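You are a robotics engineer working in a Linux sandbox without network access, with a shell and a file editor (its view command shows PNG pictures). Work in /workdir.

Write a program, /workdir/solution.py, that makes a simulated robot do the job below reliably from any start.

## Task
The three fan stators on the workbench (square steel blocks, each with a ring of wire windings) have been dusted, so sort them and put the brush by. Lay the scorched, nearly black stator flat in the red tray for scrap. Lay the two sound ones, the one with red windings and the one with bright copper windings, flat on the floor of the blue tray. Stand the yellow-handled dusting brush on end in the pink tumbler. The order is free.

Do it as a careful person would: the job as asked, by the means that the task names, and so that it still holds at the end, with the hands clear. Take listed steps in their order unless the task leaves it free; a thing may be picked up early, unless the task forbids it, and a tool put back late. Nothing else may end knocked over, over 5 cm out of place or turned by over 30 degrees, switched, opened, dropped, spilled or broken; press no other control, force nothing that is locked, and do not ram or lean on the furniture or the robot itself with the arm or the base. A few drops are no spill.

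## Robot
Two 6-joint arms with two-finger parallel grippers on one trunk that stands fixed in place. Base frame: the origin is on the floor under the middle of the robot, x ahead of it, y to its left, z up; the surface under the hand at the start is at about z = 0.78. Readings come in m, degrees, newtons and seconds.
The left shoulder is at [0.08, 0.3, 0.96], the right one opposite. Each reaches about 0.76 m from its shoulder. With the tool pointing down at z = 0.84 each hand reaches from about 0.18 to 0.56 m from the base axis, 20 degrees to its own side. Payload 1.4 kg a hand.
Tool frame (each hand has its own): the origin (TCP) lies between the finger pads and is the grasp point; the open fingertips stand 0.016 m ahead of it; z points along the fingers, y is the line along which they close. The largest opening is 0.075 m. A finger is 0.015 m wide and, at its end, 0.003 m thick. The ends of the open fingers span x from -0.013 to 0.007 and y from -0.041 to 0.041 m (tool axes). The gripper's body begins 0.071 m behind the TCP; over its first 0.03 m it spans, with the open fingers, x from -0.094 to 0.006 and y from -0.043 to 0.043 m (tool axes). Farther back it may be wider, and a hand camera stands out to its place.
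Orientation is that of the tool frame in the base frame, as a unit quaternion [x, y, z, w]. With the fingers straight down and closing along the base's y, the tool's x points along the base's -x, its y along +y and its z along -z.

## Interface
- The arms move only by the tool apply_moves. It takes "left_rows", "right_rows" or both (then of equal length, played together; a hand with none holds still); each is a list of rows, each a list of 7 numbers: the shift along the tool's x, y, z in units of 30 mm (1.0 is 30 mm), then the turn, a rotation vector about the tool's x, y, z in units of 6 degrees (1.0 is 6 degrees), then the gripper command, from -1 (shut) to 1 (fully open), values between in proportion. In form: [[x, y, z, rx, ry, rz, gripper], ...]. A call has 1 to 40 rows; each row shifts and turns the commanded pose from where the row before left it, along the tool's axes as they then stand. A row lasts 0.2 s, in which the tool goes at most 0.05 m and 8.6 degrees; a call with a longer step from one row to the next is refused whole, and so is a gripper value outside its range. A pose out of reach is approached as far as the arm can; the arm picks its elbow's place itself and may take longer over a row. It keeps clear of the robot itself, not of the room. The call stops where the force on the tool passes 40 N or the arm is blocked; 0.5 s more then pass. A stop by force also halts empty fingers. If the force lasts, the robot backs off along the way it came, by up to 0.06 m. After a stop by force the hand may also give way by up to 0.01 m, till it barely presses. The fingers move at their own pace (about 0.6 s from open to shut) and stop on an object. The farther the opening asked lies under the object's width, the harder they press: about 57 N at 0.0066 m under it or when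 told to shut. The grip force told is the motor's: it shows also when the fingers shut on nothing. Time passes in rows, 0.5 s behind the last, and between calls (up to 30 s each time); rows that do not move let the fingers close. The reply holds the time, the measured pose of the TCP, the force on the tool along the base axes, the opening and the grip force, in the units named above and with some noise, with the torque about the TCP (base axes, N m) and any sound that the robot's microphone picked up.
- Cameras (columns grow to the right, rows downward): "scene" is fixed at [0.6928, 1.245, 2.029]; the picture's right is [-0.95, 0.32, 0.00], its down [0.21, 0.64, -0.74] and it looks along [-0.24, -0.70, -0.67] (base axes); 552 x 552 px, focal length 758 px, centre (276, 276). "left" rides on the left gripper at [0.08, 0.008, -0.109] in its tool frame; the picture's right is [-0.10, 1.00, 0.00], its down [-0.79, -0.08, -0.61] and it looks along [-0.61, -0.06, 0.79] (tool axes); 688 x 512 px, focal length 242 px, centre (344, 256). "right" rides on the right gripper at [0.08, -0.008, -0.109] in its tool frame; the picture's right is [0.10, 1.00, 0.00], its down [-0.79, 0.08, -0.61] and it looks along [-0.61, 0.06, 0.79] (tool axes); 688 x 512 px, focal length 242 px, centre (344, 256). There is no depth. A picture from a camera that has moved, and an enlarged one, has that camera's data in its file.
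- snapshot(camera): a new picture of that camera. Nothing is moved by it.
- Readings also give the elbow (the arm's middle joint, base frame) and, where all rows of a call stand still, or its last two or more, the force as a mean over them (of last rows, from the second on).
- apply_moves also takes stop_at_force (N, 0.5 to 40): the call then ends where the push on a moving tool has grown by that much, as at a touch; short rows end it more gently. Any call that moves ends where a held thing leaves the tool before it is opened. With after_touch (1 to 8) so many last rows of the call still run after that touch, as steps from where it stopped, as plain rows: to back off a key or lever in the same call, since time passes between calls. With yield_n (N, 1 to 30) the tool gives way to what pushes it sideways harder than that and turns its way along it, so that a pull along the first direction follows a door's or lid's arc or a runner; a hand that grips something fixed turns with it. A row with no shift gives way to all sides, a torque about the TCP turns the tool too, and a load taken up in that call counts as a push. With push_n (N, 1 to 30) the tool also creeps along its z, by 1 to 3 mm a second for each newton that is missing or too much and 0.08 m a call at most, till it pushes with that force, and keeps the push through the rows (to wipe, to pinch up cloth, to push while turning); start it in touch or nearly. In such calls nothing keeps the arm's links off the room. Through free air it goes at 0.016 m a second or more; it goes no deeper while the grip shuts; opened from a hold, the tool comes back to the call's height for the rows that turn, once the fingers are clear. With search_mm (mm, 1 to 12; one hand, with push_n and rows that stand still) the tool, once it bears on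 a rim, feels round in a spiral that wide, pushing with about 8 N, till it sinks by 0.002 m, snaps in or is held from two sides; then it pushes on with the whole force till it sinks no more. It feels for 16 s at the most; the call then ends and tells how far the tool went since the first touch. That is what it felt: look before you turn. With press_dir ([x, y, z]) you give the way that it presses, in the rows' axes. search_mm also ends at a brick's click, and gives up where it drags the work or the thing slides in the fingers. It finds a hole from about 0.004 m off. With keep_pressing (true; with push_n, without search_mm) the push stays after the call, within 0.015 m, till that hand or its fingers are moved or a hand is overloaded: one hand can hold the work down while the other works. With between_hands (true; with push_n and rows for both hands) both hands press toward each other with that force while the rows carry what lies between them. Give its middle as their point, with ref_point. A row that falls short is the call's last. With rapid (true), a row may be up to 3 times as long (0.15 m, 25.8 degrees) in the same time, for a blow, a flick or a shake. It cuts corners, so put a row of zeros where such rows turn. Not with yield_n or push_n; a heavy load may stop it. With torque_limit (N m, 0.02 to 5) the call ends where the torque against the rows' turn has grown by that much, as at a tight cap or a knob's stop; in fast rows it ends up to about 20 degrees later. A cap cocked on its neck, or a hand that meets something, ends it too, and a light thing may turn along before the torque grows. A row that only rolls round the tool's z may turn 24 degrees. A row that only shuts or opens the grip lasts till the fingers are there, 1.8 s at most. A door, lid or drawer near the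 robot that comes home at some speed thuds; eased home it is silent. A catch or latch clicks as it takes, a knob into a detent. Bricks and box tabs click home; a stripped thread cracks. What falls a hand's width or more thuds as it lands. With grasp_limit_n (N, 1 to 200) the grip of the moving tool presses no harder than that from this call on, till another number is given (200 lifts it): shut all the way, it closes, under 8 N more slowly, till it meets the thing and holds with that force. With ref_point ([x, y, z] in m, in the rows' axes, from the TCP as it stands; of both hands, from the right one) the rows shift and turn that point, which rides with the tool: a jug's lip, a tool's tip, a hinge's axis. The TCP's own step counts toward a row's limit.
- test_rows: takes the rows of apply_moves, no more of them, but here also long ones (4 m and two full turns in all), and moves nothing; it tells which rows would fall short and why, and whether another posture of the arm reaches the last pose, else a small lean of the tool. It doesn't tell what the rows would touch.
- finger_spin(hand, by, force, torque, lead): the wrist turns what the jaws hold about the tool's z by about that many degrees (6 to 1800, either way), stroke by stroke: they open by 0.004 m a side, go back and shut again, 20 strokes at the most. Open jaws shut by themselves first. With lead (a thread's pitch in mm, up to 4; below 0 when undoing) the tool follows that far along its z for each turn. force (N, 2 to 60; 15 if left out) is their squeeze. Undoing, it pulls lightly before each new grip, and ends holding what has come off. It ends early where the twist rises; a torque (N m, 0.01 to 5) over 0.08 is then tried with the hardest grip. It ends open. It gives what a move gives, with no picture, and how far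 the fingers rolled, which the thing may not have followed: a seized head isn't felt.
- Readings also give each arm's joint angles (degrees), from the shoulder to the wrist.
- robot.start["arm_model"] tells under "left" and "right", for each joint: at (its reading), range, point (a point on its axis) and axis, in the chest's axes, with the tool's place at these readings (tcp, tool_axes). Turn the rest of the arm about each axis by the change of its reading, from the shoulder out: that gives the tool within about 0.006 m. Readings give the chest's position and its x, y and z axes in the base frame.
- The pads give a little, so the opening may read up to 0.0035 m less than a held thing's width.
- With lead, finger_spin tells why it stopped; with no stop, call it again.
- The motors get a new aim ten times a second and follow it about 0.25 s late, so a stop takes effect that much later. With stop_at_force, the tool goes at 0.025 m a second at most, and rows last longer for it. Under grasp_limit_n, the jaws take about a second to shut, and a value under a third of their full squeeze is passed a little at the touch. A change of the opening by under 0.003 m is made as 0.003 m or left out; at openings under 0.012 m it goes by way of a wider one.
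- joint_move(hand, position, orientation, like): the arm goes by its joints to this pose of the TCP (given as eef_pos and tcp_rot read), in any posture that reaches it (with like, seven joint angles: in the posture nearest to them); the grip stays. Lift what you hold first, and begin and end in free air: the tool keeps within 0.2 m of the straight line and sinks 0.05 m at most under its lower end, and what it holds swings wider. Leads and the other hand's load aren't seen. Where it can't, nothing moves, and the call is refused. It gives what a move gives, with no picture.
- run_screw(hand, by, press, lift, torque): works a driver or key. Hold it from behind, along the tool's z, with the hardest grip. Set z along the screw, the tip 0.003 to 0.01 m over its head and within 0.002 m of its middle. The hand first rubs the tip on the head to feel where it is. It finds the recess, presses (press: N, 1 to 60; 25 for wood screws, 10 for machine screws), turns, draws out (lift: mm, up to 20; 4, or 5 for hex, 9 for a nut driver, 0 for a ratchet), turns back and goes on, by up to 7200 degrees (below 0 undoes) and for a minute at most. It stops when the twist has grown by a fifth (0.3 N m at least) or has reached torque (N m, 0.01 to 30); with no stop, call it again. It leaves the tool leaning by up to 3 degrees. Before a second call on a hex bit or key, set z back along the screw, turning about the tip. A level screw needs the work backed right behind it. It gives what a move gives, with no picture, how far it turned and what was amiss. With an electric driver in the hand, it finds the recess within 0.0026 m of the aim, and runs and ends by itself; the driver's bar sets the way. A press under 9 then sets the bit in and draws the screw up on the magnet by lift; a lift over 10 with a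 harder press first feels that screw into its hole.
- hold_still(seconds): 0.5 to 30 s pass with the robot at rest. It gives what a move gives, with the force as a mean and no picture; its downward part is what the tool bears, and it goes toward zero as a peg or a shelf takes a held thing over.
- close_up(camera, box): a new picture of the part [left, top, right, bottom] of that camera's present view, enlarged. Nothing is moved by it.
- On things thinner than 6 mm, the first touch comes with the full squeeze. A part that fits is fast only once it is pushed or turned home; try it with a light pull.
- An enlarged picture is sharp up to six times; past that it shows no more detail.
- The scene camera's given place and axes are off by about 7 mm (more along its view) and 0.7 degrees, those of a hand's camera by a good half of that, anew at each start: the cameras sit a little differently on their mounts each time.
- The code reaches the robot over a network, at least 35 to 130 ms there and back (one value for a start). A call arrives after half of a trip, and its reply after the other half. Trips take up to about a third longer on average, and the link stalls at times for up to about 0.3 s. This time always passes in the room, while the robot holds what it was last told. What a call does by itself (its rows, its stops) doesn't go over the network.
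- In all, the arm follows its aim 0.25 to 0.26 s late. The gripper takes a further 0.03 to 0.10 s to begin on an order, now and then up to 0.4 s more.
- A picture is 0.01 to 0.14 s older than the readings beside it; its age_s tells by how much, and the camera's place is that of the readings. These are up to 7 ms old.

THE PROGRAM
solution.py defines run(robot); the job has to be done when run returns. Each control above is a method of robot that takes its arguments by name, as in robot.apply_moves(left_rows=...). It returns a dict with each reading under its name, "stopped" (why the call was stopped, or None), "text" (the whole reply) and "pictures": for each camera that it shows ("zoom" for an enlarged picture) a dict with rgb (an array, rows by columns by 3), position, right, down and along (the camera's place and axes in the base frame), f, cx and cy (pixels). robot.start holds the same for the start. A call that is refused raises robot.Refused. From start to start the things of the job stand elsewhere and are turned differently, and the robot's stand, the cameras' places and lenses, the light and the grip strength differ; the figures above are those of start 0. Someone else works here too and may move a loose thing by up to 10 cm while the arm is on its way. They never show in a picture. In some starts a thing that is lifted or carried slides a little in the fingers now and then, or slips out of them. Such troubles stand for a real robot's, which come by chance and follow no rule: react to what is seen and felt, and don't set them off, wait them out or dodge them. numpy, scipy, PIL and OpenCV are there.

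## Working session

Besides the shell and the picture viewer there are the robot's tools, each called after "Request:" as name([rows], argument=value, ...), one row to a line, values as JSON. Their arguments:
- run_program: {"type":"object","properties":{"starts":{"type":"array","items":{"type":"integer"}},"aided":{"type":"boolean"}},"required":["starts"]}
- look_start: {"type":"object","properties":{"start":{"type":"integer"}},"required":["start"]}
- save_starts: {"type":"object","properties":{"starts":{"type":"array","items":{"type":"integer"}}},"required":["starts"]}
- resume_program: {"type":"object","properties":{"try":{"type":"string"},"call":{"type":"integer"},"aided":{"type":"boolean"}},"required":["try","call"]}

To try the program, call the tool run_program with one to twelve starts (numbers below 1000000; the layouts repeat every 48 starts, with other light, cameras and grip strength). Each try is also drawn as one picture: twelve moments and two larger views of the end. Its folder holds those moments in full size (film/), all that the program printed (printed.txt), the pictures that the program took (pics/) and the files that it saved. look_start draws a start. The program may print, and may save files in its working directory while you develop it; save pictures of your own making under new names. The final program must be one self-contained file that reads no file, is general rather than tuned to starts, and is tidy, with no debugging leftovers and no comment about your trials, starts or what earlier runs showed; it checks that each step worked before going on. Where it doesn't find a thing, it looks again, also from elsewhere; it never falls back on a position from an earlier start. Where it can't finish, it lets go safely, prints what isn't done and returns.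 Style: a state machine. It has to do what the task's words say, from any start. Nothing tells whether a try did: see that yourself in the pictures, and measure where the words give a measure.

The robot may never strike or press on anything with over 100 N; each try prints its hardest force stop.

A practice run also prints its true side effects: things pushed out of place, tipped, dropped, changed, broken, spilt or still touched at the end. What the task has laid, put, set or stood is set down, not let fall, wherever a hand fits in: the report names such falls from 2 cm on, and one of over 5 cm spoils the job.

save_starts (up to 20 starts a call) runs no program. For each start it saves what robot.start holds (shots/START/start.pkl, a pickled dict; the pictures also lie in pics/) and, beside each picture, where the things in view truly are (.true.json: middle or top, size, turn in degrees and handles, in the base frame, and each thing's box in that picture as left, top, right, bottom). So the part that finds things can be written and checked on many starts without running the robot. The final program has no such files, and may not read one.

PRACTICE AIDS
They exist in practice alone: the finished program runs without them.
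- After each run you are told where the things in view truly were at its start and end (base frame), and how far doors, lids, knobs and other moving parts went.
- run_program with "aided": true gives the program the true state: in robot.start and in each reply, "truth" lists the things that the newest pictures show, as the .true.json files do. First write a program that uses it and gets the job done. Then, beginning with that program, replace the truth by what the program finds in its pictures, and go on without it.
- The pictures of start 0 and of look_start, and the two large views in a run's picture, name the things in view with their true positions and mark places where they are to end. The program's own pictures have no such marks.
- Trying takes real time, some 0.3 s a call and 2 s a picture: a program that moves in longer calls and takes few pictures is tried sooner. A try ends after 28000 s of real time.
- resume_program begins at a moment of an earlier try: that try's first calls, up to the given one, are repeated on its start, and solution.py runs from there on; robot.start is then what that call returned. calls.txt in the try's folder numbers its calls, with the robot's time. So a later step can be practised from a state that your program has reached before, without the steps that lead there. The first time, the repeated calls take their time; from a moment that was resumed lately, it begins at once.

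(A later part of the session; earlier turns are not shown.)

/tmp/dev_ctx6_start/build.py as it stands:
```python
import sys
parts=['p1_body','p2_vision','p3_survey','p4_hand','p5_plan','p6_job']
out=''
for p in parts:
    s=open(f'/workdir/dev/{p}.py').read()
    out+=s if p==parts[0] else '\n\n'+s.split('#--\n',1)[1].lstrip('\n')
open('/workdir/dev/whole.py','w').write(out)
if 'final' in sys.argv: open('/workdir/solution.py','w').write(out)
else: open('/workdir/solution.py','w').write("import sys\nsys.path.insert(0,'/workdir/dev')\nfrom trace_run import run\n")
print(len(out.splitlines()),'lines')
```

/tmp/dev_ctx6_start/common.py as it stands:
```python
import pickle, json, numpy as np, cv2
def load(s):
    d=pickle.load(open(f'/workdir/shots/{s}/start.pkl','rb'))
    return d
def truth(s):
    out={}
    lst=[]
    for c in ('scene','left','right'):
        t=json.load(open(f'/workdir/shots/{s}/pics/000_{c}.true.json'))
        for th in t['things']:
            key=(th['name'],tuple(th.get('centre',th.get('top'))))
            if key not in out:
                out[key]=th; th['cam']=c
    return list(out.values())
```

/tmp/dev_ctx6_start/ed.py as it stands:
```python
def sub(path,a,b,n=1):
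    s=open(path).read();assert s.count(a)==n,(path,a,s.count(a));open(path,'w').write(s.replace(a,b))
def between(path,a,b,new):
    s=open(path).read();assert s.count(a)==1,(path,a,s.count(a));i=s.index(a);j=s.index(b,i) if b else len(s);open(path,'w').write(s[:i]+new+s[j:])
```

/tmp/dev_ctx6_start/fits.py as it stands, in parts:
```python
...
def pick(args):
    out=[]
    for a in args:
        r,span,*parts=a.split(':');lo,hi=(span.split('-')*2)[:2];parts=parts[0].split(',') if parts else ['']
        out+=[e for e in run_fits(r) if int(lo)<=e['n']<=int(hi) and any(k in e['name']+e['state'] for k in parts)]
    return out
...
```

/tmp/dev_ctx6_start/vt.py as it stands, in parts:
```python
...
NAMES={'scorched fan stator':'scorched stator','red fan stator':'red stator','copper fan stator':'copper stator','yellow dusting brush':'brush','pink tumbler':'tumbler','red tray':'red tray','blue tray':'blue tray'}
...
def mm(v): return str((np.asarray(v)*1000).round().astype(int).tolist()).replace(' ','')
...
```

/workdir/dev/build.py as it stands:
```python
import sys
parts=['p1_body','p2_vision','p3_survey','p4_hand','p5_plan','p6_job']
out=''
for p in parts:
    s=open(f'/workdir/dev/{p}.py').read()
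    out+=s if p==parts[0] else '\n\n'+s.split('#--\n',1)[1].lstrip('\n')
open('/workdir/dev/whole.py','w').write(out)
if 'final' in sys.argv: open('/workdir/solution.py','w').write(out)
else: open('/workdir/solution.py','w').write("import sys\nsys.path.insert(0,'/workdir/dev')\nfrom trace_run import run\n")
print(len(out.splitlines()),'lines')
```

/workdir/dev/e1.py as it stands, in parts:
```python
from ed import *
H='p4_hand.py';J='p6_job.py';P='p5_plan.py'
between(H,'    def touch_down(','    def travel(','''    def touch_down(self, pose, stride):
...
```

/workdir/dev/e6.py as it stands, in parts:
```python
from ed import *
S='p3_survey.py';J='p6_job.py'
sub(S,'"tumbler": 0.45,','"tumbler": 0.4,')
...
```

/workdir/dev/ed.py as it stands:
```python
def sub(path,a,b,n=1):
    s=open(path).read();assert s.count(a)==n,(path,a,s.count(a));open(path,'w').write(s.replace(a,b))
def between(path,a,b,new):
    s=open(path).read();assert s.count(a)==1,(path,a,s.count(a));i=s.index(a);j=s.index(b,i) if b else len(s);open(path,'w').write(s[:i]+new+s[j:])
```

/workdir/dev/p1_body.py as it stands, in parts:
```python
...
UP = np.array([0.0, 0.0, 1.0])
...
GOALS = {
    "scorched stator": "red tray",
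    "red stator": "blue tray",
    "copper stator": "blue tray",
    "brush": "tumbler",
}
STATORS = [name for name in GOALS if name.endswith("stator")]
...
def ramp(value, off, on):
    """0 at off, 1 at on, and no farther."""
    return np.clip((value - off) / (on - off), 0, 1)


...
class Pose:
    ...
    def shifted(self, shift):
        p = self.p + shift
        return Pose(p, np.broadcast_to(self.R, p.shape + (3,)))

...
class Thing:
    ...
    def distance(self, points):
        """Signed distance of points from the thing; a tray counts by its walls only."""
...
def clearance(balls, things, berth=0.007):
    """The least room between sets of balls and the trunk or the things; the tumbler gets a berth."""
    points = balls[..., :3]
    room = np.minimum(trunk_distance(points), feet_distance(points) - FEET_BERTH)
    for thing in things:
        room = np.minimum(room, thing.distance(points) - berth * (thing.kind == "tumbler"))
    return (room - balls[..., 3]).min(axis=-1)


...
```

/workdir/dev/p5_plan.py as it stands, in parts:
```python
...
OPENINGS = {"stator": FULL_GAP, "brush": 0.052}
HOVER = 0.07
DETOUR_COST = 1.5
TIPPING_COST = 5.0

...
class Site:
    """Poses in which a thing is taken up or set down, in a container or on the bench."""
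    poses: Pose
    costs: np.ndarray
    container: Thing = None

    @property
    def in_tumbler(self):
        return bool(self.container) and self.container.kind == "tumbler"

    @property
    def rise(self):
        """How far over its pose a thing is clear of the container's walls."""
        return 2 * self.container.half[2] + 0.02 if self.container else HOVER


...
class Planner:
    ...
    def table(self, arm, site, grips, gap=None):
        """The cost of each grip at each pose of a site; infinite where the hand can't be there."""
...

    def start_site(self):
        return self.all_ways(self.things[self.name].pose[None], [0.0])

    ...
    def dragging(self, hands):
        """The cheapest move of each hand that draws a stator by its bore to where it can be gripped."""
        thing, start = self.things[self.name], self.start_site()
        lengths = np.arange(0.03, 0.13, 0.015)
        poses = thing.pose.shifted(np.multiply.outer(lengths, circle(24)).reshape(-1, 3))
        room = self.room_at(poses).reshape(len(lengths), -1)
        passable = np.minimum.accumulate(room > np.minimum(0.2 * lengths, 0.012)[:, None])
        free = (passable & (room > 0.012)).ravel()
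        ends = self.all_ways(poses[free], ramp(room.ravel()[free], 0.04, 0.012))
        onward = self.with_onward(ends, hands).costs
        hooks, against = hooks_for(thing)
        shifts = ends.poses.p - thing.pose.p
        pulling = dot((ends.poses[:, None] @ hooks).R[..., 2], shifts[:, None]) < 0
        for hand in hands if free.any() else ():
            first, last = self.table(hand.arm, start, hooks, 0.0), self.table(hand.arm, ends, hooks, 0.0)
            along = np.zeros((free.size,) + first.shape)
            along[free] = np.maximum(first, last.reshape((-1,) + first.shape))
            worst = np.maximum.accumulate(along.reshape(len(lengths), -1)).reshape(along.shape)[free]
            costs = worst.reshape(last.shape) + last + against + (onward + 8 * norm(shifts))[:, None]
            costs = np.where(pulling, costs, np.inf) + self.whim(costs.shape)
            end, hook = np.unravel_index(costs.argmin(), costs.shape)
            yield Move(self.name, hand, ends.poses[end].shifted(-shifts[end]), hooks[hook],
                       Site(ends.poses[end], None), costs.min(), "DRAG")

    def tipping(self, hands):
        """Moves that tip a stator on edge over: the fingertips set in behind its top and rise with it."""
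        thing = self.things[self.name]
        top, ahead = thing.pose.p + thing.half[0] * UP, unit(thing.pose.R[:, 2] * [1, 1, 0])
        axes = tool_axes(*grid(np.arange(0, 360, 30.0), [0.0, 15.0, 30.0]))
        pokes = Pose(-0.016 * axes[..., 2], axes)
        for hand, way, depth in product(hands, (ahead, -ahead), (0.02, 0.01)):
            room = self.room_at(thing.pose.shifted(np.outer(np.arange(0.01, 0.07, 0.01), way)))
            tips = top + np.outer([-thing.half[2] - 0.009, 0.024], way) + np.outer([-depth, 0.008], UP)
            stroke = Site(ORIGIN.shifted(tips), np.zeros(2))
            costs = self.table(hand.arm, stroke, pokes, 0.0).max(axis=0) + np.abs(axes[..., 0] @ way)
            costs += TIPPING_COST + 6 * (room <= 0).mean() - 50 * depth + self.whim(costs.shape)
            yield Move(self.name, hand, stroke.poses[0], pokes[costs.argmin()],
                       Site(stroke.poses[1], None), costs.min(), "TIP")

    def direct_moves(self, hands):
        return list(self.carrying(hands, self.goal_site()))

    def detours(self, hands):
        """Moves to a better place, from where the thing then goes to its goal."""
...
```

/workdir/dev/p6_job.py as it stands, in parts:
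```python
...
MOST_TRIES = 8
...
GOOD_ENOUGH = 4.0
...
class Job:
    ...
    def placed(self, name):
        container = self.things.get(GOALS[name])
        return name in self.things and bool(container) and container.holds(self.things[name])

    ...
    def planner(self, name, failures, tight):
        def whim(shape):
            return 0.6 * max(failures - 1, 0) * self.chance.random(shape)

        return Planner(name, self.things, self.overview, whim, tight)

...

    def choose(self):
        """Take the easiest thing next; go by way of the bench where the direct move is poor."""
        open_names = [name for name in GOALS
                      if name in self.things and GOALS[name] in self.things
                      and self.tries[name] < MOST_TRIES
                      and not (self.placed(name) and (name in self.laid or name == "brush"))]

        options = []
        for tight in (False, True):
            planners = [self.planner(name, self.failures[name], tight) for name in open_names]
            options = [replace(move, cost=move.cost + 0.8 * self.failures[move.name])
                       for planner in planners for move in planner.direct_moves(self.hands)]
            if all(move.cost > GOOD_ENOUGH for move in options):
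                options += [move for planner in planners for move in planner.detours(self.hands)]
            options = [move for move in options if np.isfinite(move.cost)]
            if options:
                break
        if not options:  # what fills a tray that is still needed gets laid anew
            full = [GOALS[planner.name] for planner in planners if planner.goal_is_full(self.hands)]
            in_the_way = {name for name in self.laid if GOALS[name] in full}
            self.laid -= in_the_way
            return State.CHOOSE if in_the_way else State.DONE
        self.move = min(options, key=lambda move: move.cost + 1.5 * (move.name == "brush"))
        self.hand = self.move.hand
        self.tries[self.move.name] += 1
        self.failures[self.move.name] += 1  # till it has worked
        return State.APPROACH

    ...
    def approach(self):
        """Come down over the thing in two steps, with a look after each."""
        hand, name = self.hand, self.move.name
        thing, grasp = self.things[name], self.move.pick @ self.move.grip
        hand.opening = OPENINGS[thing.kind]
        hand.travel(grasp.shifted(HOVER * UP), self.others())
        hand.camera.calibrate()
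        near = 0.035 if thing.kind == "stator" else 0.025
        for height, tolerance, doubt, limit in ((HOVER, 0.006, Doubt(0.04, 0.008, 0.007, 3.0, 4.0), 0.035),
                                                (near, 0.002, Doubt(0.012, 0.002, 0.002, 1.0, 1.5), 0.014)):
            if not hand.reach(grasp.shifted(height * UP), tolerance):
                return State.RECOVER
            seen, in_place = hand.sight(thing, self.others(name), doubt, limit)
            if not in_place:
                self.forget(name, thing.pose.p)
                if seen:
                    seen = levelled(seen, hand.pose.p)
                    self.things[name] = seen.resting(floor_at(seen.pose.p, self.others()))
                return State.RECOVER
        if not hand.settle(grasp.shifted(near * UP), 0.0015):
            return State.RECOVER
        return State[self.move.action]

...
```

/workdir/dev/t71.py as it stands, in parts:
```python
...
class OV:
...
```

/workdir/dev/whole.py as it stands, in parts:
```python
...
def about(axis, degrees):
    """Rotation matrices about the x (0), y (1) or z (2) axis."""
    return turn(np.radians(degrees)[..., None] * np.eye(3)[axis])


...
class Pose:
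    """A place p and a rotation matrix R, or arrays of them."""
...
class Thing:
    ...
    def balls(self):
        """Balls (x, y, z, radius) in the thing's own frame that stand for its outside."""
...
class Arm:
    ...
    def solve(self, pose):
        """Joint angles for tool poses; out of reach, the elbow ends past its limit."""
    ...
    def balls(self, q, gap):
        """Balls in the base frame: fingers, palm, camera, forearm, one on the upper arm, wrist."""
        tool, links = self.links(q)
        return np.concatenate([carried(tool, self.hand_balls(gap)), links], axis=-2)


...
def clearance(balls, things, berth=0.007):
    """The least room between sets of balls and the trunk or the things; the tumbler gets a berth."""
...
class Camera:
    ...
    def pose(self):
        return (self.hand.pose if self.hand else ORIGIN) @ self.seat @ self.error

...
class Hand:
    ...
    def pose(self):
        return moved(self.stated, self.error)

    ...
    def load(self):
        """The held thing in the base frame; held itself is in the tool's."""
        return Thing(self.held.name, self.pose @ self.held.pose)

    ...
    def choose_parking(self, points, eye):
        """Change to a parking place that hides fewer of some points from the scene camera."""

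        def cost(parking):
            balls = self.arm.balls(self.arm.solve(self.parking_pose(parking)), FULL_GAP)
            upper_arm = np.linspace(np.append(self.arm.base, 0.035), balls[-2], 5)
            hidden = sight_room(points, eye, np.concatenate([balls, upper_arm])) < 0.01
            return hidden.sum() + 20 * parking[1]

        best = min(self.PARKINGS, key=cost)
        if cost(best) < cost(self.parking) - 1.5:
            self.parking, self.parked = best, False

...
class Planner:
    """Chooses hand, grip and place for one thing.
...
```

```bash
cd /workdir/dev; mkdir -p v1; cp p[1-6]_*.py v1/; python3 - <<'E'
from ed import *
sub('p1_body.py','''    @property
    def foot(self):''','''    @property
    def shakiness(self):
        """How wide a berth it needs: the tumbler is light, and a brush on end in it is a lever."""
        return {"tumbler": 1, "brush": 2 * (abs(self.pose.R[2, 0]) > 0.5)}.get(self.kind, 0)

    @property
    def foot(self):''')
sub('p1_body.py','''the trunk or the things; the tumbler gets a berth."""''','''the trunk or the things; shaky ones get a berth."""''')
sub('p1_body.py','''berth * (thing.kind == "tumbler"))''','''berth * thing.shakiness)''')
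sub('p5_plan.py','''HOVER = 0.07
''','''HOVER = 0.07
LAST_LOOK = {"stator": 0.035, "brush": 0.025}
''')
sub('p5_plan.py','''    def start_site(self):''','''    def poking_table(self, arm, site, grips):
        """The same for fingers that come down open, for the camera's sake, and shut after the last look."""
        over = replace(site, poses=site.poses.shifted(LAST_LOOK["stator"] * UP))
        return np.maximum(self.table(arm, over, grips), self.table(arm, site, grips, 0.0))

    def start_site(self):''')
sub('p5_plan.py','''first, last = self.table(hand.arm, start, hooks, 0.0), self.table(hand.arm, ends, hooks, 0.0)''','''first, last = self.poking_table(hand.arm, start, hooks), self.table(hand.arm, ends, hooks, 0.0)''')
sub('p5_plan.py','''costs = self.table(hand.arm, stroke, pokes, 0.0).max(axis=0)''','''costs = self.poking_table(hand.arm, stroke, pokes).max(axis=0)''')
sub('p6_job.py','''near = 0.035 if thing.kind == "stator" else 0.025''','''near = LAST_LOOK[thing.kind]''')
between('p6_job.py','''    def choose(self):''','''        if not options:  # what fills''','''    def reluctance(self, move, open_names):
        """What speaks against making a move next. A standing brush is in the way of stators near it."""
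        cost = move.cost + 0.8 * self.failures[move.name]
        if move.name == "brush":
            tumbler = self.things[GOALS[move.name]]
            rooms = [tumbler.distance(self.things[name].pose.p) for name in open_names if name in STATORS]
            cost += 1.5 + 10 * ramp(min(rooms), 0.2, 0.14) if rooms else 0
        return cost

    def choose(self):
        """Take the easiest thing next; go by way of the bench where the direct move is poor."""
        open_names = [name for name in GOALS
                      if name in self.things and GOALS[name] in self.things
                      and self.tries[name] < MOST_TRIES
                      and not (self.placed(name) and (name in self.laid or name == "brush"))]
        options = []
        for tight in (False, True):
            planners = [self.planner(name, self.failures[name], tight) for name in open_names]
            options = [move for planner in planners for move in planner.direct_moves(self.hands)]
            if all(self.reluctance(move, open_names) > GOOD_ENOUGH for move in options):
                options += [move for planner in planners for move in planner.detours(self.hands)]
            options = [move for move in options if np.isfinite(move.cost)]
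            if options:
                break
''')
E
grep -n "self.move = min" p6_job.py
```

```text
179:        self.move = min(options, key=lambda move: move.cost + 1.5 * (move.name == "brush"))
```

```bash
cd /workdir/dev; python3 - <<'E'
from ed import *
between('p6_job.py','''    def reluctance(self, move, open_names):''','''        if not options:  # what fills''','''    def brush_delay(self, open_names):
        """What speaks against taking the brush now: once it stands, it is in the way of stators near it."""
        places = [self.things[name].pose.p for name in open_names if name in STATORS]
        if not places or "tumbler" not in self.things:
            return 0.0
        return 1.5 + 10 * ramp(self.things["tumbler"].distance(np.array(places)).min(), 0.2, 0.14)

    def choose(self):
        """Take the easiest thing next; go by way of the bench where the direct move is poor."""
        open_names = [name for name in GOALS
                      if name in self.things and GOALS[name] in self.things
                      and self.tries[name] < MOST_TRIES
                      and not (self.placed(name) and (name in self.laid or name == "brush"))]
        delay = self.brush_delay(open_names)

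        def cost(move):
            return move.cost + delay * (move.name == "brush")

        for tight in (False, True):
            planners = [self.planner(name, self.failures[name], tight) for name in open_names]
            options = [replace(move, cost=move.cost + 0.8 * self.failures[move.name])
                       for planner in planners for move in planner.direct_moves(self.hands)]
            if all(cost(move) > GOOD_ENOUGH for move in options):
                options += [move for planner in planners for move in planner.detours(self.hands)]
            options = [move for move in options if np.isfinite(move.cost)]
            if options:
                break
''')
sub('p6_job.py','''key=lambda move: move.cost + 1.5 * (move.name == "brush"))''','''key=cost)''')
E
python3 build.py; python3 t71.py | grep -E "\(|D|S|LEFT"
```

```text
1963 lines
15 scoL1.7 copR1.8 redR3.9D redR1.1 bruR1.5 4s
23 scoL0.5 redR1.3 copR6.0 bruL2.5S bruL0.4 5s
27 scoL0.5 redR1.2 copR4.0D copR0.9 bruR1.2 4s
29 scoL0.5 redR1.5 bruR0.8 copR3.0(24,47) 2s
32 scoL0.5 redR1.0 copR0.9 bruR1.9S bruL0.4 3s
36 scoL0.5 redR2.3 copL2.7S copR0.4 bruL1.2 5s
37 scoL0.5 copL5.2D copL2.3 bruL1.9S bruL0.4 redR9.4D(24,27) redR4.9(27,39) 10s
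38 scoL0.5 redR1.3 copR1.0 bruR1.9S bruL0.4 1s
41 scoL0.5 redR2.4 copL4.7D copR1.2 bruR2.3S bruL0.4 5s
44 scoL0.6 redR1.8 copR5.7D copR1.1 bruR1.9 4s
45 scoL0.5 redR1.6 copR3.1D copR0.9 bruL0.4 5s
46 scoL0.6 redR1.2 copL4.7S copR0.4 bruR0.4 4s
```

```bash
cd /workdir/dev; cat > t72.py <<'E'
from t71 import *
for s,name in((23,'copper stator'),(37,'red stator'),(37,'copper stator'),(44,'copper stator'),(46,'copper stator'),(41,'copper stator')):
    T={NAMES[t['name']]:W.Thing(NAMES[t['name']],W.Pose(np.array(t['centre'],float),about(2,float(t['yaw'])))) for t in truth(s) if t['name'] in NAMES and 'centre' in t}
    print(s,name,{n[:6]:mm(t.pose.p[:2]) for n,t in T.items()})
    for drop in([],['brush']):
        TT={n:t for n,t in T.items() if n not in drop and n!='scorched stator'}
        P=W.Planner(name,TT,OV(np.array(load(s)['pictures']['scene']['position'])),lambda sh:0)
        o=[]
        for m in P.direct_moves(hands)+P.detours(hands):
            if np.isfinite(m.cost):
                g=m.pick@m.grip;q=m.hand.arm.solve(g)
                room=W.clearance(m.hand.arm.balls(q,0.075 if m.action=='GRASP' else 0),P.others)
                o.append(f"{m.hand.name}{m.action[0]}{'' if m.site.container or m.action!='GRASP' else 'S'} {m.cost:.1f} lean{np.degrees(np.arccos(-g.R[2,2])):.0f} el{np.degrees(q[2]):.0f} room{room*1000:.0f}"+(mm((m.site.poses.p-m.pick.p)[:2]) if m.action=='DRAG' else ''))
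        print('  ',drop,o)
E
python3 t72.py
```

```text
23 copper stator {'scorch': '[464,141]', 'red st': '[588,-132]', 'copper': '[678,-40]', 'brush': '[506,5]', 'tumble': '[657,81]', 'red tr': '[474,342]', 'blue t': '[435,-209]'}
   [] ['RG 6.2 lean55 el61 room15', 'RGS 7.9 lean55 el61 room15', 'LD 14.5 lean60 el54 room13[-26,15]', 'RD 9.2 lean55 el65 room13[-65,37]']
   ['brush'] ['RG 6.2 lean55 el61 room21', 'RGS 7.9 lean55 el61 room21', 'LD 11.2 lean60 el54 room18[-101,27]', 'RD 6.9 lean55 el65 room13[-101,27]']
37 red stator {'scorch': '[435,163]', 'red st': '[685,-65]', 'copper': '[653,80]', 'brush': '[476,89]', 'tumble': '[671,177]', 'red tr': '[492,326]', 'blue t': '[502,-170]'}
   [] ['RD 6.1 lean55 el63 room22[-101,27]']
   ['brush'] ['RD 6.1 lean55 el63 room22[-101,27]']
37 copper stator {'scorch': '[435,163]', 'red st': '[685,-65]', 'copper': '[653,80]', 'brush': '[476,89]', 'tumble': '[671,177]', 'red tr': '[492,326]', 'blue t': '[502,-170]'}
   [] ['LD 5.2 lean50 el73 room35[-26,-15]', 'RD 8.7 lean60 el55 room56[-26,-15]']
   ['brush'] ['LG 6.5 lean55 el82 room7', 'LGS 8.5 lean55 el82 room7', 'LD 5.2 lean50 el73 room42[-26,-15]', 'RD 8.7 lean60 el55 room56[-26,-15]']
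44 copper stator {'scorch': '[433,161]', 'red st': '[626,-160]', 'copper': '[633,19]', 'brush': '[396,-57]', 'tumble': '[533,62]', 'red tr': '[403,341]', 'blue t': '[458,-343]'}
   [] ['RD 6.4 lean55 el63 room40[-45,-78]']
   ['brush'] ['RD 6.4 lean55 el63 room40[-45,-78]']
46 copper stator {'scorch': '[385,133]', 'red st': '[558,-118]', 'copper': '[639,73]', 'brush': '[455,-3]', 'tumble': '[507,138]', 'red tr': '[448,330]', 'blue t': '[478,-310]'}
   [] ['LG 9.7 lean55 el82 room11', 'LGS 5.4 lean45 el68 room11', 'LD 5.9 lean55 el71 room21[-74,-74]', 'RD 8.4 lean60 el62 room22[-74,-74]']
   ['brush'] ['LG 9.7 lean55 el82 room11', 'LGS 5.4 lean45 el68 room11', 'LD 5.8 lean55 el71 room21[-104,-60]', 'RD 7.1 lean60 el64 room37[-104,-60]']
41 copper stator {'scorch': '[396,94]', 'red st': '[665,-194]', 'copper': '[628,32]', 'brush': '[505,-56]', 'tumble': '[623,136]', 'red tr': '[446,358]', 'blue t': '[431,-370]'}
   [] ['RG 6.3 lean55 el58 room34', 'RGS 8.3 lean55 el58 room34', 'LD 5.5 lean50 el68 room46[-101,27]', 'RD 6.1 lean55 el68 room33[-101,27]']
   ['brush'] ['RG 6.3 lean55 el58 room50', 'RGS 8.3 lean55 el58 room50', 'LD 5.3 lean50 el68 room46[-104,-60]', 'RD 5.3 lean55 el71 room60[-104,-60]']
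```

```bash
cd /workdir/dev; python3 build.py; cat mode.txt; cat ../solution.py
```

```text
1963 lines
all
import sys
sys.path.insert(0,'/workdir/dev')
from trace_run import run
```

Request:
run_program(starts=[399,407,411,420,421,425,428,429,430,408,392,5033], aided=true)

```text
start 399: the program ran to its end; ended at 237 s after 216 calls; force stops 0; side effects: none; picture: runs/056_start399/film.png
truly, at the start (base frame, m): scorched fan stator middle [0.532, 0.043, 0.802], turned -101.0 degrees; red tray top [0.426, 0.297, 0.783], turned 62.0 degrees; red fan stator middle [0.677, -0.236, 0.799], turned 53.0 degrees; blue tray top [0.45, -0.267, 0.783], turned -87.0 degrees; copper fan stator middle [0.571, -0.043, 0.804], turned -80.0 degrees; yellow dusting brush middle [0.428, -0.11, 0.785], turned 0.0 degrees; pink tumbler middle [0.672, -0.026, 0.829], turned -45.0 degrees; red tray middle [0.426, 0.297, 0.805], turned 62.0 degrees; blue tray middle [0.45, -0.267, 0.794], turned -87.0 degrees; stator bolt middle [0.617, 0.3, 0.783], turned -130.0 degrees; fan rotor middle [0.667, 0.201, 0.796], turned -70.0 degrees; stator bolt middle [0.663, 0.397, 0.783], turned 20.0 degrees; stator bolt middle [0.685, 0.333, 0.783], turned -60.0 degrees; fan regulator board middle [0.68, -0.425, 0.788], turned -86.0 degrees; stator bolt middle [0.699, 0.425, 0.783], turned -15.0 degrees; hank of copper wire middle [0.815, -0.195, 0.786], turned -80.0 degrees
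truly, at the end (base frame, m): scorched fan stator middle [0.425, 0.298, 0.805], turned -27.0 degrees; red tray top [0.426, 0.297, 0.783], turned 63.0 degrees; red fan stator middle [0.446, -0.221, 0.802], turned -177.0 degrees; blue tray top [0.45, -0.267, 0.783], turned -87.0 degrees; copper fan stator middle [0.458, -0.297, 0.806], turned -177.0 degrees; yellow dusting brush middle [0.691, -0.032, 0.862], turned -24.0 degrees; pink tumbler middle [0.674, -0.024, 0.829], turned -45.0 degrees
truly, parts that move: test key slides from 0 (shut) to 2 (open) mm: -0 at the start, -0 to -0 on the way, -0 at the end; tester power key slides from 0 (shut) to 2 (open) mm: -0 at the start, -0 to -0 on the way, -0 at the end; station power key slides from 0 (shut) to 2 (open) mm: -0 at the start, -0 to -0 on the way, -0 at the end; bench scale tare button slides from 0 (shut) to 2 (open) mm: -0 at the start, -0 to -0 on the way, -0 at the end
All done.
calls 216 t 234.2 real 282 tries {'scorched stator': 1, 'copper stator': 1, 'red stator': 2, 'brush': 1}

start 407: the program ran to its end; ended at 250 s after 231 calls; force stops 0; side effects: none; picture: runs/056_start407/film.png
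truly, at the start (base frame, m): scorched fan stator middle [0.464, 0.141, 0.802], turned 148.0 degrees; red tray top [0.474, 0.342, 0.783], turned -122.0 degrees; red fan stator middle [0.588, -0.132, 0.799], turned -69.0 degrees; blue tray top [0.435, -0.209, 0.783], turned -88.0 degrees; copper fan stator middle [0.678, -0.04, 0.804], turned -85.0 degrees; yellow dusting brush middle [0.506, 0.005, 0.785], turned -41.0 degrees; pink tumbler middle [0.657, 0.081, 0.829], turned 65.0 degrees; red tray middle [0.474, 0.342, 0.805], turned -122.0 degrees; blue tray middle [0.435, -0.209, 0.794], turned -88.0 degrees; stator bolt middle [0.617, 0.4, 0.783], turned -130.0 degrees; fan rotor middle [0.667, 0.301, 0.796], turned -70.0 degrees; fan regulator board middle [0.68, -0.325, 0.788], turned -86.0 degrees; fan capacitor middle [0.65, 0.59, 0.787], turned -30.0 degrees; lead of the bench iron middle [0.825, -0.399, 0.786]
truly, at the end (base frame, m): scorched fan stator middle [0.474, 0.341, 0.805], turned 149.0 degrees; red tray top [0.474, 0.342, 0.783], turned -122.0 degrees; red fan stator middle [0.435, -0.171, 0.802], turned 1.0 degrees; blue tray top [0.435, -0.209, 0.783], turned -88.0 degrees; copper fan stator middle [0.435, -0.251, 0.806], turned -13.0 degrees; yellow dusting brush middle [0.657, 0.094, 0.859], turned 115.0 degrees; pink tumbler middle [0.657, 0.081, 0.829], turned 65.0 degrees
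truly, parts that move: test key slides from 0 (shut) to 2 (open) mm: -0 at the start, -0 to -0 on the way, -0 at the end; tester power key slides from 0 (shut) to 2 (open) mm: -0 at the start, -0 to -0 on the way, -0 at the end; bench scale tare button slides from 0 (shut) to 2 (open) mm: -0 at the start, -0 to -0 on the way, -0 at the end
All done.
calls 231 t 246.4 real 278 tries {'scorched stator': 1, 'red stator': 1, 'copper stator': 1, 'brush': 2}

start 411: the program ran to its end; ended at 266 s after 242 calls; force stops 0; side effects: none; picture: runs/056_start411/film.png
truly, at the start (base frame, m): scorched fan stator middle [0.442, 0.059, 0.802], turned 122.0 degrees; red tray top [0.431, 0.249, 0.783], turned -18.0 degrees; red fan stator middle [0.564, -0.166, 0.799], turned 102.0 degrees; blue tray top [0.444, -0.341, 0.783], turned 38.0 degrees; copper fan stator middle [0.643, -0.071, 0.804], turned 156.0 degrees; yellow dusting brush middle [0.523, -0.006, 0.785], turned -89.0 degrees; pink tumbler middle [0.613, 0.081, 0.829], turned -131.0 degrees; red tray middle [0.431, 0.249, 0.805], turned -18.0 degrees; blue tray middle [0.444, -0.341, 0.794], turned 38.0 degrees; stator bolt middle [0.617, 0.35, 0.783], turned -130.0 degrees; fan rotor middle [0.667, 0.251, 0.796], turned -70.0 degrees; fan regulator board middle [0.68, -0.375, 0.788], turned -86.0 degrees; fan capacitor middle [0.65, 0.54, 0.787], turned -30.0 degrees
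truly, at the end (base frame, m): scorched fan stator middle [0.432, 0.25, 0.805], turned 162.0 degrees; red tray top [0.431, 0.249, 0.783], turned -18.0 degrees; red fan stator middle [0.478, -0.314, 0.802], turned 129.0 degrees; blue tray top [0.444, -0.341, 0.783], turned 38.0 degrees; copper fan stator middle [0.414, -0.365, 0.806], turned -143.0 degrees; yellow dusting brush middle [0.605, 0.078, 0.858], turned -163.0 degrees; pink tumbler middle [0.616, 0.083, 0.829], turned -130.0 degrees
truly, parts that move: test key slides from 0 (shut) to 2 (open) mm: -0 at the start, -0 to -0 on the way, -0 at the end; bench scale tare button slides from 0 (shut) to 2 (open) mm: -0 at the start, -0 to -0 on the way, -0 at the end; tester power key slides from 0 (shut) to 2 (open) mm: -0 at the start, -0 to -0 on the way, -0 at the end
All done.
calls 242 t 262.4 real 323 tries {'scorched stator': 1, 'red stator': 1, 'copper stator': 2, 'brush': 2}

start 420: the program ran to its end; ended at 249 s after 227 calls; force stops 0; side effects: none; picture: runs/056_start420/film.png
truly, at the start (base frame, m): scorched fan stator middle [0.334, 0.072, 0.802], turned -120.0 degrees; red tray top [0.403, 0.404, 0.783], turned 4.0 degrees; red fan stator middle [0.615, -0.089, 0.799], turned 178.0 degrees; blue tray top [0.425, -0.204, 0.783], turned 58.0 degrees; copper fan stator middle [0.586, 0.017, 0.804], turned -15.0 degrees; yellow dusting brush middle [0.49, 0.028, 0.785], turned 87.0 degrees; pink tumbler middle [0.564, 0.171, 0.829], turned 132.0 degrees; red tray middle [0.403, 0.404, 0.805], turned 4.0 degrees; blue tray middle [0.425, -0.204, 0.794], turned 58.0 degrees; stator bolt middle [0.567, 0.4, 0.783], turned -130.0 degrees; fan rotor middle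 [0.617, 0.301, 0.796], turned -70.0 degrees; fan regulator board middle [0.63, -0.325, 0.788], turned -86.0 degrees; fan capacitor middle [0.6, 0.59, 0.787], turned -30.0 degrees; lead of the bench iron middle [0.775, -0.399, 0.786]; hank of burnt wire middle [0.795, -0.175, 0.786], turned -80.0 degrees; hank of copper wire middle [0.765, -0.095, 0.786], turned -80.0 degrees
truly, at the end (base frame, m): scorched fan stator middle [0.402, 0.405, 0.805], turned -85.0 degrees; red tray top [0.403, 0.404, 0.783], turned 4.0 degrees; red fan stator middle [0.452, -0.17, 0.802], turned -121.0 degrees; blue tray top [0.425, -0.204, 0.783], turned 58.0 degrees; copper fan stator middle [0.402, -0.238, 0.806], turned 59.0 degrees; yellow dusting brush middle [0.581, 0.169, 0.864], turned -13.0 degrees; pink tumbler middle [0.564, 0.171, 0.829], turned 132.0 degrees; red tray middle [0.403, 0.404, 0.805], turned 4.0 degrees
truly, parts that move: test key slides from 0 (shut) to 2 (open) mm: -0 at the start, -0 to -0 on the way, -0 at the end; tester power key slides from 0 (shut) to 2 (open) mm: -0 at the start, -0 to -0 on the way, -0 at the end; bench scale tare button slides from 0 (shut) to 2 (open) mm: -0 at the start, -0 to -0 on the way, -0 at the end
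All done.
calls 227 t 245.5 real 298 tries {'scorched stator': 1, 'red stator': 1, 'copper stator': 2, 'brush': 1}

start 421: the program ran to its end; ended at 412 s after 354 calls; force stops 0; side effects: none; picture: runs/056_start421/film.png
truly, at the start (base frame, m): scorched fan stator middle [0.435, 0.163, 0.802], turned 13.0 degrees; red tray top [0.492, 0.326, 0.783], turned 38.0 degrees; red fan stator middle [0.685, -0.065, 0.799], turned 52.0 degrees; blue tray top [0.502, -0.17, 0.783], turned -27.0 degrees; copper fan stator middle [0.653, 0.08, 0.804], turned -10.0 degrees; yellow dusting brush middle [0.476, 0.089, 0.785], turned -177.0 degrees; pink tumbler middle [0.671, 0.177, 0.829], turned 171.0 degrees; red tray middle [0.492, 0.326, 0.805], turned 38.0 degrees; blue tray middle [0.502, -0.17, 0.794], turned -27.0 degrees; fan rotor middle [0.717, 0.351, 0.796], turned -70.0 degrees; fan regulator board middle [0.73, -0.275, 0.788], turned -86.0 degrees
truly, at the end (base frame, m): scorched fan stator middle [0.492, 0.327, 0.805], turned 38.0 degrees; red tray top [0.492, 0.326, 0.783], turned 37.0 degrees; red fan stator middle [0.538, -0.191, 0.802], turned -28.0 degrees; blue tray top [0.502, -0.17, 0.783], turned -27.0 degrees; copper fan stator middle [0.464, -0.153, 0.806], turned -27.0 degrees; yellow dusting brush middle [0.654, 0.174, 0.862], turned -173.0 degrees; pink tumbler middle [0.672, 0.176, 0.829], turned 171.0 degrees
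truly, parts that move: test key slides from 0 (shut) to 2 (open) mm: -0 at the start, -0 to -0 on the way, -0 at the end; tester power key slides from 0 (shut) to 2 (open) mm: -0 at the start, -0 to -0 on the way, -0 at the end; bench scale tare button slides from 0 (shut) to 2 (open) mm: -0 at the start, -0 to -0 on the way, -0 at the end
All done.
calls 354 t 406.9 real 439 tries {'scorched stator': 1, 'copper stator': 2, 'brush': 2, 'red stator': 4}

start 425: the program ran to its end; ended at 281 s after 262 calls; force stops 0; side effects: none; picture: runs/056_start425/film.png
truly, at the start (base frame, m): scorched fan stator middle [0.396, 0.094, 0.802], turned 58.0 degrees; red tray top [0.446, 0.358, 0.783], turned 32.0 degrees; red fan stator middle [0.665, -0.194, 0.799], turned 113.0 degrees; blue tray top [0.431, -0.37, 0.783], turned 16.0 degrees; copper fan stator middle [0.628, 0.032, 0.804], turned 61.0 degrees; yellow dusting brush middle [0.505, -0.056, 0.785], turned 8.0 degrees; pink tumbler middle [0.623, 0.136, 0.829], turned 112.0 degrees; red tray middle [0.446, 0.358, 0.805], turned 32.0 degrees; blue tray middle [0.431, -0.37, 0.794], turned 16.0 degrees; stator bolt middle [0.617, 0.35, 0.783], turned -130.0 degrees; fan rotor middle [0.667, 0.251, 0.796], turned -70.0 degrees; fan regulator board middle [0.68, -0.375, 0.788], turned -86.0 degrees; stator bolt middle [0.685, 0.383, 0.783], turned -60.0 degrees; fan capacitor middle [0.65, 0.54, 0.787], turned -30.0 degrees
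truly, at the end (base frame, m): scorched fan stator middle [0.444, 0.355, 0.805], turned 32.0 degrees; red tray top [0.446, 0.358, 0.783], turned 32.0 degrees; red fan stator middle [0.402, -0.386, 0.802], turned 106.0 degrees; blue tray top [0.441, -0.373, 0.783], turned 16.0 degrees; copper fan stator middle [0.48, -0.359, 0.806], turned 17.0 degrees; yellow dusting brush middle [0.605, 0.131, 0.862], turned -166.0 degrees; pink tumbler middle [0.623, 0.136, 0.829], turned 112.0 degrees; blue tray middle [0.441, -0.373, 0.794], turned 16.0 degrees; red tray middle [0.446, 0.358, 0.805], turned 32.0 degrees
truly, parts that move: test key slides from 0 (shut) to 2 (open) mm: -0 at the start, -0 to -0 on the way, -0 at the end; tester power key slides from 0 (shut) to 2 (open) mm: -0 at the start, -0 to -0 on the way, -0 at the end; station power key slides from 0 (shut) to 2 (open) mm: -0 at the start, -0 to -0 on the way, -0 at the end; bench scale tare button slides from 0 (shut) to 2 (open) mm: -0 at the start, -0 to -0 on the way, -0 at the end
All done.
calls 262 t 277.5 real 335 tries {'scorched stator': 2, 'red stator': 1, 'copper stator': 1, 'brush': 2}

start 428: the program ran to its end; ended at 225 s after 197 calls; force stops 0; side effects: none; picture: runs/056_start428/film.png
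truly, at the start (base frame, m): scorched fan stator middle [0.433, 0.161, 0.802], turned 15.0 degrees; red tray top [0.403, 0.341, 0.783], turned -18.0 degrees; red fan stator middle [0.626, -0.16, 0.799], turned -152.0 degrees; blue tray top [0.458, -0.343, 0.783], turned -121.0 degrees; copper fan stator middle [0.633, 0.019, 0.804], turned 114.0 degrees; yellow dusting brush middle [0.396, -0.057, 0.785], turned 63.0 degrees; pink tumbler middle [0.533, 0.062, 0.829], turned -154.0 degrees; red tray middle [0.403, 0.341, 0.805], turned -18.0 degrees; blue tray middle [0.458, -0.343, 0.794], turned -121.0 degrees; stator bolt middle [0.567, 0.35, 0.783], turned -130.0 degrees; fan rotor middle [0.617, 0.251, 0.796], turned -70.0 degrees; fan regulator board middle [0.63, -0.375, 0.788], turned -86.0 degrees; stator bolt middle [0.635, 0.383, 0.783], turned -60.0 degrees; fan capacitor middle [0.6, 0.54, 0.787], turned -30.0 degrees; hank of copper wire middle [0.765, -0.145, 0.786], turned -80.0 degrees; hank of burnt wire middle [0.795, -0.225, 0.786], turned -80.0 degrees
truly, at the end (base frame, m): scorched fan stator middle [0.404, 0.34, 0.805], turned 72.0 degrees; red tray top [0.403, 0.341, 0.783], turned -18.0 degrees; red fan stator middle [0.48, -0.314, 0.802], turned -120.0 degrees; blue tray top [0.458, -0.343, 0.783], turned -121.0 degrees; copper fan stator middle [0.442, -0.377, 0.806], turned 150.0 degrees; yellow dusting brush middle [0.539, 0.075, 0.858], turned 63.0 degrees; pink tumbler middle [0.536, 0.064, 0.829], turned -154.0 degrees; red tray middle [0.403, 0.341, 0.805], turned -18.0 degrees; blue tray middle [0.458, -0.343, 0.794], turned -121.0 degrees
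truly, parts that move: test key slides from 0 (shut) to 2 (open) mm: -0 at the start, -0 to -0 on the way, -0 at the end; tester power key slides from 0 (shut) to 2 (open) mm: -0 at the start, -0 to -0 on the way, -0 at the end; bench scale tare button slides from 0 (shut) to 2 (open) mm: -0 at the start, -0 to -0 on the way, -0 at the end
All done.
calls 197 t 222.5 real 257 tries {'scorched stator': 1, 'red stator': 1, 'copper stator': 2, 'brush': 1}

start 429: the program ran to its end; ended at 226 s after 212 calls; force stops 0; side effects: none; picture: runs/056_start429/film.png
truly, at the start (base frame, m): scorched fan stator middle [0.325, 0.069, 0.802], turned -93.0 degrees; red tray top [0.48, 0.228, 0.783], turned 12.0 degrees; red fan stator middle [0.601, -0.207, 0.799], turned -36.0 degrees; blue tray top [0.457, -0.354, 0.783], turned -93.0 degrees; copper fan stator middle [0.568, -0.018, 0.804], turned -180.0 degrees; yellow dusting brush middle [0.382, -0.046, 0.785], turned -158.0 degrees; pink tumbler middle [0.538, 0.077, 0.829], turned 67.0 degrees; blue tray middle [0.457, -0.354, 0.794], turned -93.0 degrees; red tray middle [0.48, 0.228, 0.805], turned 12.0 degrees; stator bolt middle [0.567, 0.35, 0.783], turned -130.0 degrees; fan rotor middle [0.617, 0.251, 0.796], turned -70.0 degrees; fan regulator board middle [0.63, -0.375, 0.788], turned -86.0 degrees; fan capacitor middle [0.6, 0.54, 0.787], turned -30.0 degrees; hank of copper wire middle [0.765, -0.145, 0.786], turned -80.0 degrees; lead of the bench iron middle [0.775, -0.449, 0.786]; hank of burnt wire middle [0.795, -0.225, 0.786], turned -80.0 degrees
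truly, at the end (base frame, m): scorched fan stator middle [0.472, 0.221, 0.805], turned -78.0 degrees; red tray top [0.48, 0.228, 0.783], turned 12.0 degrees; red fan stator middle [0.456, -0.391, 0.802], turned -94.0 degrees; copper fan stator middle [0.458, -0.311, 0.806], turned 87.0 degrees; yellow dusting brush middle [0.529, 0.071, 0.858], turned -178.0 degrees; pink tumbler middle [0.54, 0.075, 0.829], turned 67.0 degrees; blue tray middle [0.457, -0.354, 0.794], turned -93.0 degrees
truly, parts that move: test key slides from 0 (shut) to 2 (open) mm: -0 at the start, -0 to -0 on the way, -0 at the end; bench scale tare button slides from 0 (shut) to 2 (open) mm: -0 at the start, -0 to -0 on the way, -0 at the end; tester power key slides from 0 (shut) to 2 (open) mm: -0 at the start, -0 to -0 on the way, -0 at the end
All done.
calls 212 t 221.7 real 280 tries {'scorched stator': 1, 'red stator': 1, 'copper stator': 2, 'brush': 1}

start 430: the program ran to its end; ended at 254 s after 232 calls; force stops 0; side effects: none; picture: runs/056_start430/film.png
truly, at the start (base frame, m): scorched fan stator middle [0.385, 0.133, 0.802], turned 178.0 degrees; red tray top [0.448, 0.33, 0.783], turned 141.0 degrees; red fan stator middle [0.558, -0.118, 0.799], turned -149.0 degrees; blue tray top [0.478, -0.31, 0.783], turned -81.0 degrees; copper fan stator middle [0.639, 0.073, 0.804], turned 179.0 degrees; yellow dusting brush middle [0.455, -0.003, 0.785], turned -69.0 degrees; pink tumbler middle [0.507, 0.138, 0.829], turned -54.0 degrees; red tray middle [0.448, 0.33, 0.805], turned 141.0 degrees; blue tray middle [0.478, -0.31, 0.794], turned -81.0 degrees; stator bolt middle [0.617, 0.4, 0.783], turned -130.0 degrees; fan rotor middle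 [0.667, 0.301, 0.796], turned -70.0 degrees; fan regulator board middle [0.68, -0.325, 0.788], turned -86.0 degrees; fan capacitor middle [0.65, 0.59, 0.787], turned -30.0 degrees; lead of the bench iron middle [0.825, -0.399, 0.786]
truly, at the end (base frame, m): scorched fan stator middle [0.45, 0.329, 0.805], turned -174.0 degrees; red tray top [0.448, 0.33, 0.783], turned 141.0 degrees; red fan stator middle [0.473, -0.271, 0.802], turned -81.0 degrees; blue tray top [0.478, -0.31, 0.783], turned -81.0 degrees; copper fan stator middle [0.481, -0.35, 0.806], turned 98.0 degrees; yellow dusting brush middle [0.497, 0.136, 0.858], turned -157.0 degrees; pink tumbler middle [0.508, 0.139, 0.829], turned -54.0 degrees; red tray middle [0.448, 0.33, 0.805], turned 141.0 degrees
truly, parts that move: test key slides from 0 (shut) to 2 (open) mm: -0 at the start, -0 to -0 on the way, -0 at the end; tester power key slides from 0 (shut) to 2 (open) mm: -0 at the start, -0 to -0 on the way, -0 at the end; bench scale tare button slides from 0 (shut) to 2 (open) mm: -0 at the start, -0 to -0 on the way, -0 at the end
All done.
calls 232 t 249.6 real 313 tries {'scorched stator': 1, 'red stator': 1, 'copper stator': 2, 'brush': 1}

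start 408: the program ran to its end; ended at 237 s after 205 calls; force stops 0; side effects: none; picture: runs/056_start408/film.png
truly, at the start (base frame, m): scorched fan stator middle [0.385, 0.017, 0.802], turned 35.0 degrees; red tray top [0.434, 0.288, 0.783], turned 134.0 degrees; red fan stator middle [0.604, -0.117, 0.799], turned -107.0 degrees; blue tray top [0.432, -0.303, 0.783], turned 131.0 degrees; copper fan stator middle [0.611, -0.027, 0.804], turned -90.0 degrees; yellow dusting brush middle [0.378, -0.06, 0.785], turned 0.0 degrees; pink tumbler middle [0.643, 0.08, 0.829], turned 26.0 degrees; red tray middle [0.434, 0.288, 0.805], turned 134.0 degrees; blue tray middle [0.432, -0.303, 0.794], turned 131.0 degrees; stator bolt middle [0.567, 0.35, 0.783], turned -130.0 degrees; fan rotor middle [0.617, 0.251, 0.796], turned -70.0 degrees; fan regulator board middle [0.63, -0.375, 0.788], turned -86.0 degrees; stator bolt middle [0.635, 0.383, 0.783], turned -60.0 degrees; fan capacitor middle [0.6, 0.54, 0.787], turned -30.0 degrees; hank of copper wire middle [0.765, -0.145, 0.786], turned -80.0 degrees; hank of burnt wire middle [0.795, -0.225, 0.786], turned -80.0 degrees
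truly, at the end (base frame, m): scorched fan stator middle [0.435, 0.291, 0.805], turned 43.0 degrees; red tray top [0.434, 0.288, 0.783], turned 133.0 degrees; red fan stator middle [0.407, -0.274, 0.802], turned 132.0 degrees; blue tray top [0.432, -0.303, 0.783], turned 131.0 degrees; copper fan stator middle [0.457, -0.336, 0.806], turned -138.0 degrees; yellow dusting brush middle [0.637, 0.069, 0.858], turned -140.0 degrees; pink tumbler middle [0.643, 0.08, 0.829], turned 25.0 degrees; red tray middle [0.434, 0.288, 0.805], turned 133.0 degrees; blue tray middle [0.432, -0.303, 0.794], turned 131.0 degrees
truly, parts that move: test key slides from 0 (shut) to 2 (open) mm: -0 at the start, -0 to -0 on the way, -0 at the end; tester power key slides from 0 (shut) to 2 (open) mm: -0 at the start, -0 to -0 on the way, -0 at the end; bench scale tare button slides from 0 (shut) to 2 (open) mm: -0 at the start, -0 to -0 on the way, -0 at the end; bottom right small parts cabinet drawer slides from 0 (shut) to 125 (open) mm: 0 at the start, 0 to 0 on the way, 0 at the end; third right small parts cabinet drawer slides from 0 (shut) to 125 (open) mm: 0 at the start, 0 to 0 on the way, 0 at the end
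Stopped in LIFT: Stopped('stopped in row 7 (right hand): the held thing left the tool; the commanded pose is now the measured one')
All done.
calls 205 t 232.7 real 275 tries {'scorched stator': 1, 'red stator': 1, 'copper stator': 1, 'brush': 2}

start 392: the program ran to its end; ended at 203 s after 180 calls; force stops 0; side effects: none; picture: runs/056_start392/film.png
truly, at the start (base frame, m): scorched fan stator middle [0.402, 0.041, 0.802], turned -156.0 degrees; red tray top [0.486, 0.277, 0.783], turned 108.0 degrees; red fan stator middle [0.554, -0.134, 0.799], turned 106.0 degrees; blue tray top [0.46, -0.322, 0.783], turned 20.0 degrees; copper fan stator middle [0.675, -0.042, 0.804], turned 110.0 degrees; yellow dusting brush middle [0.42, -0.068, 0.785], turned -9.0 degrees; pink tumbler middle [0.503, 0.068, 0.829], turned -107.0 degrees; blue tray middle [0.46, -0.322, 0.794], turned 20.0 degrees; red tray middle [0.486, 0.277, 0.805], turned 108.0 degrees; stator bolt middle [0.617, 0.35, 0.783], turned -130.0 degrees; fan rotor middle [0.667, 0.251, 0.796], turned -70.0 degrees; fan regulator board middle [0.68, -0.375, 0.788], turned -86.0 degrees; fan capacitor middle [0.65, 0.54, 0.787], turned -30.0 degrees
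truly, at the end (base frame, m): scorched fan stator middle [0.482, 0.28, 0.805], turned -116.0 degrees; red tray top [0.486, 0.277, 0.783], turned 108.0 degrees; red fan stator middle [0.498, -0.308, 0.802], turned 111.0 degrees; copper fan stator middle [0.426, -0.338, 0.806], turned 108.0 degrees; yellow dusting brush middle [0.496, -0.007, 0.864], turned -81.0 degrees; pink tumbler middle [0.494, -0.011, 0.829], turned -109.0 degrees
truly, parts that move: test key slides from 0 (shut) to 2 (open) mm: -0 at the start, -0 to -0 on the way, -0 at the end; tester power key slides from 0 (shut) to 2 (open) mm: -0 at the start, -0 to -0 on the way, -0 at the end; bench scale tare button slides from 0 (shut) to 2 (open) mm: -0 at the start, -0 to -0 on the way, -0 at the end
All done.
calls 180 t 199.2 real 237 tries {'scorched stator': 1, 'red stator': 1, 'copper stator': 1, 'brush': 1}

start 5033: the program ran to its end; ended at 281 s after 247 calls; force stops 0; side effects: none; picture: runs/056_start5033/film.png
truly, at the start (base frame, m): scorched fan stator middle [0.396, 0.094, 0.802], turned 58.0 degrees; red tray top [0.446, 0.358, 0.783], turned 32.0 degrees; red fan stator middle [0.665, -0.194, 0.799], turned 113.0 degrees; blue tray top [0.431, -0.37, 0.783], turned 16.0 degrees; copper fan stator middle [0.628, 0.032, 0.804], turned 61.0 degrees; yellow dusting brush middle [0.505, -0.056, 0.785], turned 8.0 degrees; pink tumbler middle [0.623, 0.136, 0.829], turned 112.0 degrees; red tray middle [0.446, 0.358, 0.805], turned 32.0 degrees; blue tray middle [0.431, -0.37, 0.794], turned 16.0 degrees; stator bolt middle [0.617, 0.35, 0.783], turned -130.0 degrees; fan rotor middle [0.667, 0.251, 0.796], turned -70.0 degrees; fan regulator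 board middle [0.68, -0.375, 0.788], turned -86.0 degrees; stator bolt middle [0.685, 0.383, 0.783], turned -60.0 degrees; fan capacitor middle [0.65, 0.54, 0.787], turned -30.0 degrees
truly, at the end (base frame, m): scorched fan stator middle [0.447, 0.36, 0.805], turned 31.0 degrees; red tray top [0.446, 0.358, 0.783], turned 32.0 degrees; red fan stator middle [0.397, -0.382, 0.802], turned 104.0 degrees; blue tray top [0.432, -0.37, 0.783], turned 16.0 degrees; copper fan stator middle [0.471, -0.36, 0.806], turned 15.0 degrees; yellow dusting brush middle [0.614, 0.13, 0.858], turned -149.0 degrees; pink tumbler middle [0.623, 0.136, 0.829], turned 112.0 degrees; blue tray middle [0.432, -0.37, 0.794], turned 16.0 degrees; red tray middle [0.446, 0.358, 0.805], turned 32.0 degrees
truly, parts that move: test key slides from 0 (shut) to 2 (open) mm: -0 at the start, -0 to -0 on the way, -0 at the end; tester power key slides from 0 (shut) to 2 (open) mm: -0 at the start, -0 to -0 on the way, -0 at the end; station power key slides from 0 (shut) to 2 (open) mm: -0 at the start, -0 to -0 on the way, -0 at the end; bench scale tare button slides from 0 (shut) to 2 (open) mm: -0 at the start, -0 to -0 on the way, -0 at the end
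All done.
calls 247 t 277.6 real 325 tries {'scorched stator': 1, 'red stator': 1, 'copper stator': 2, 'brush': 2}
```

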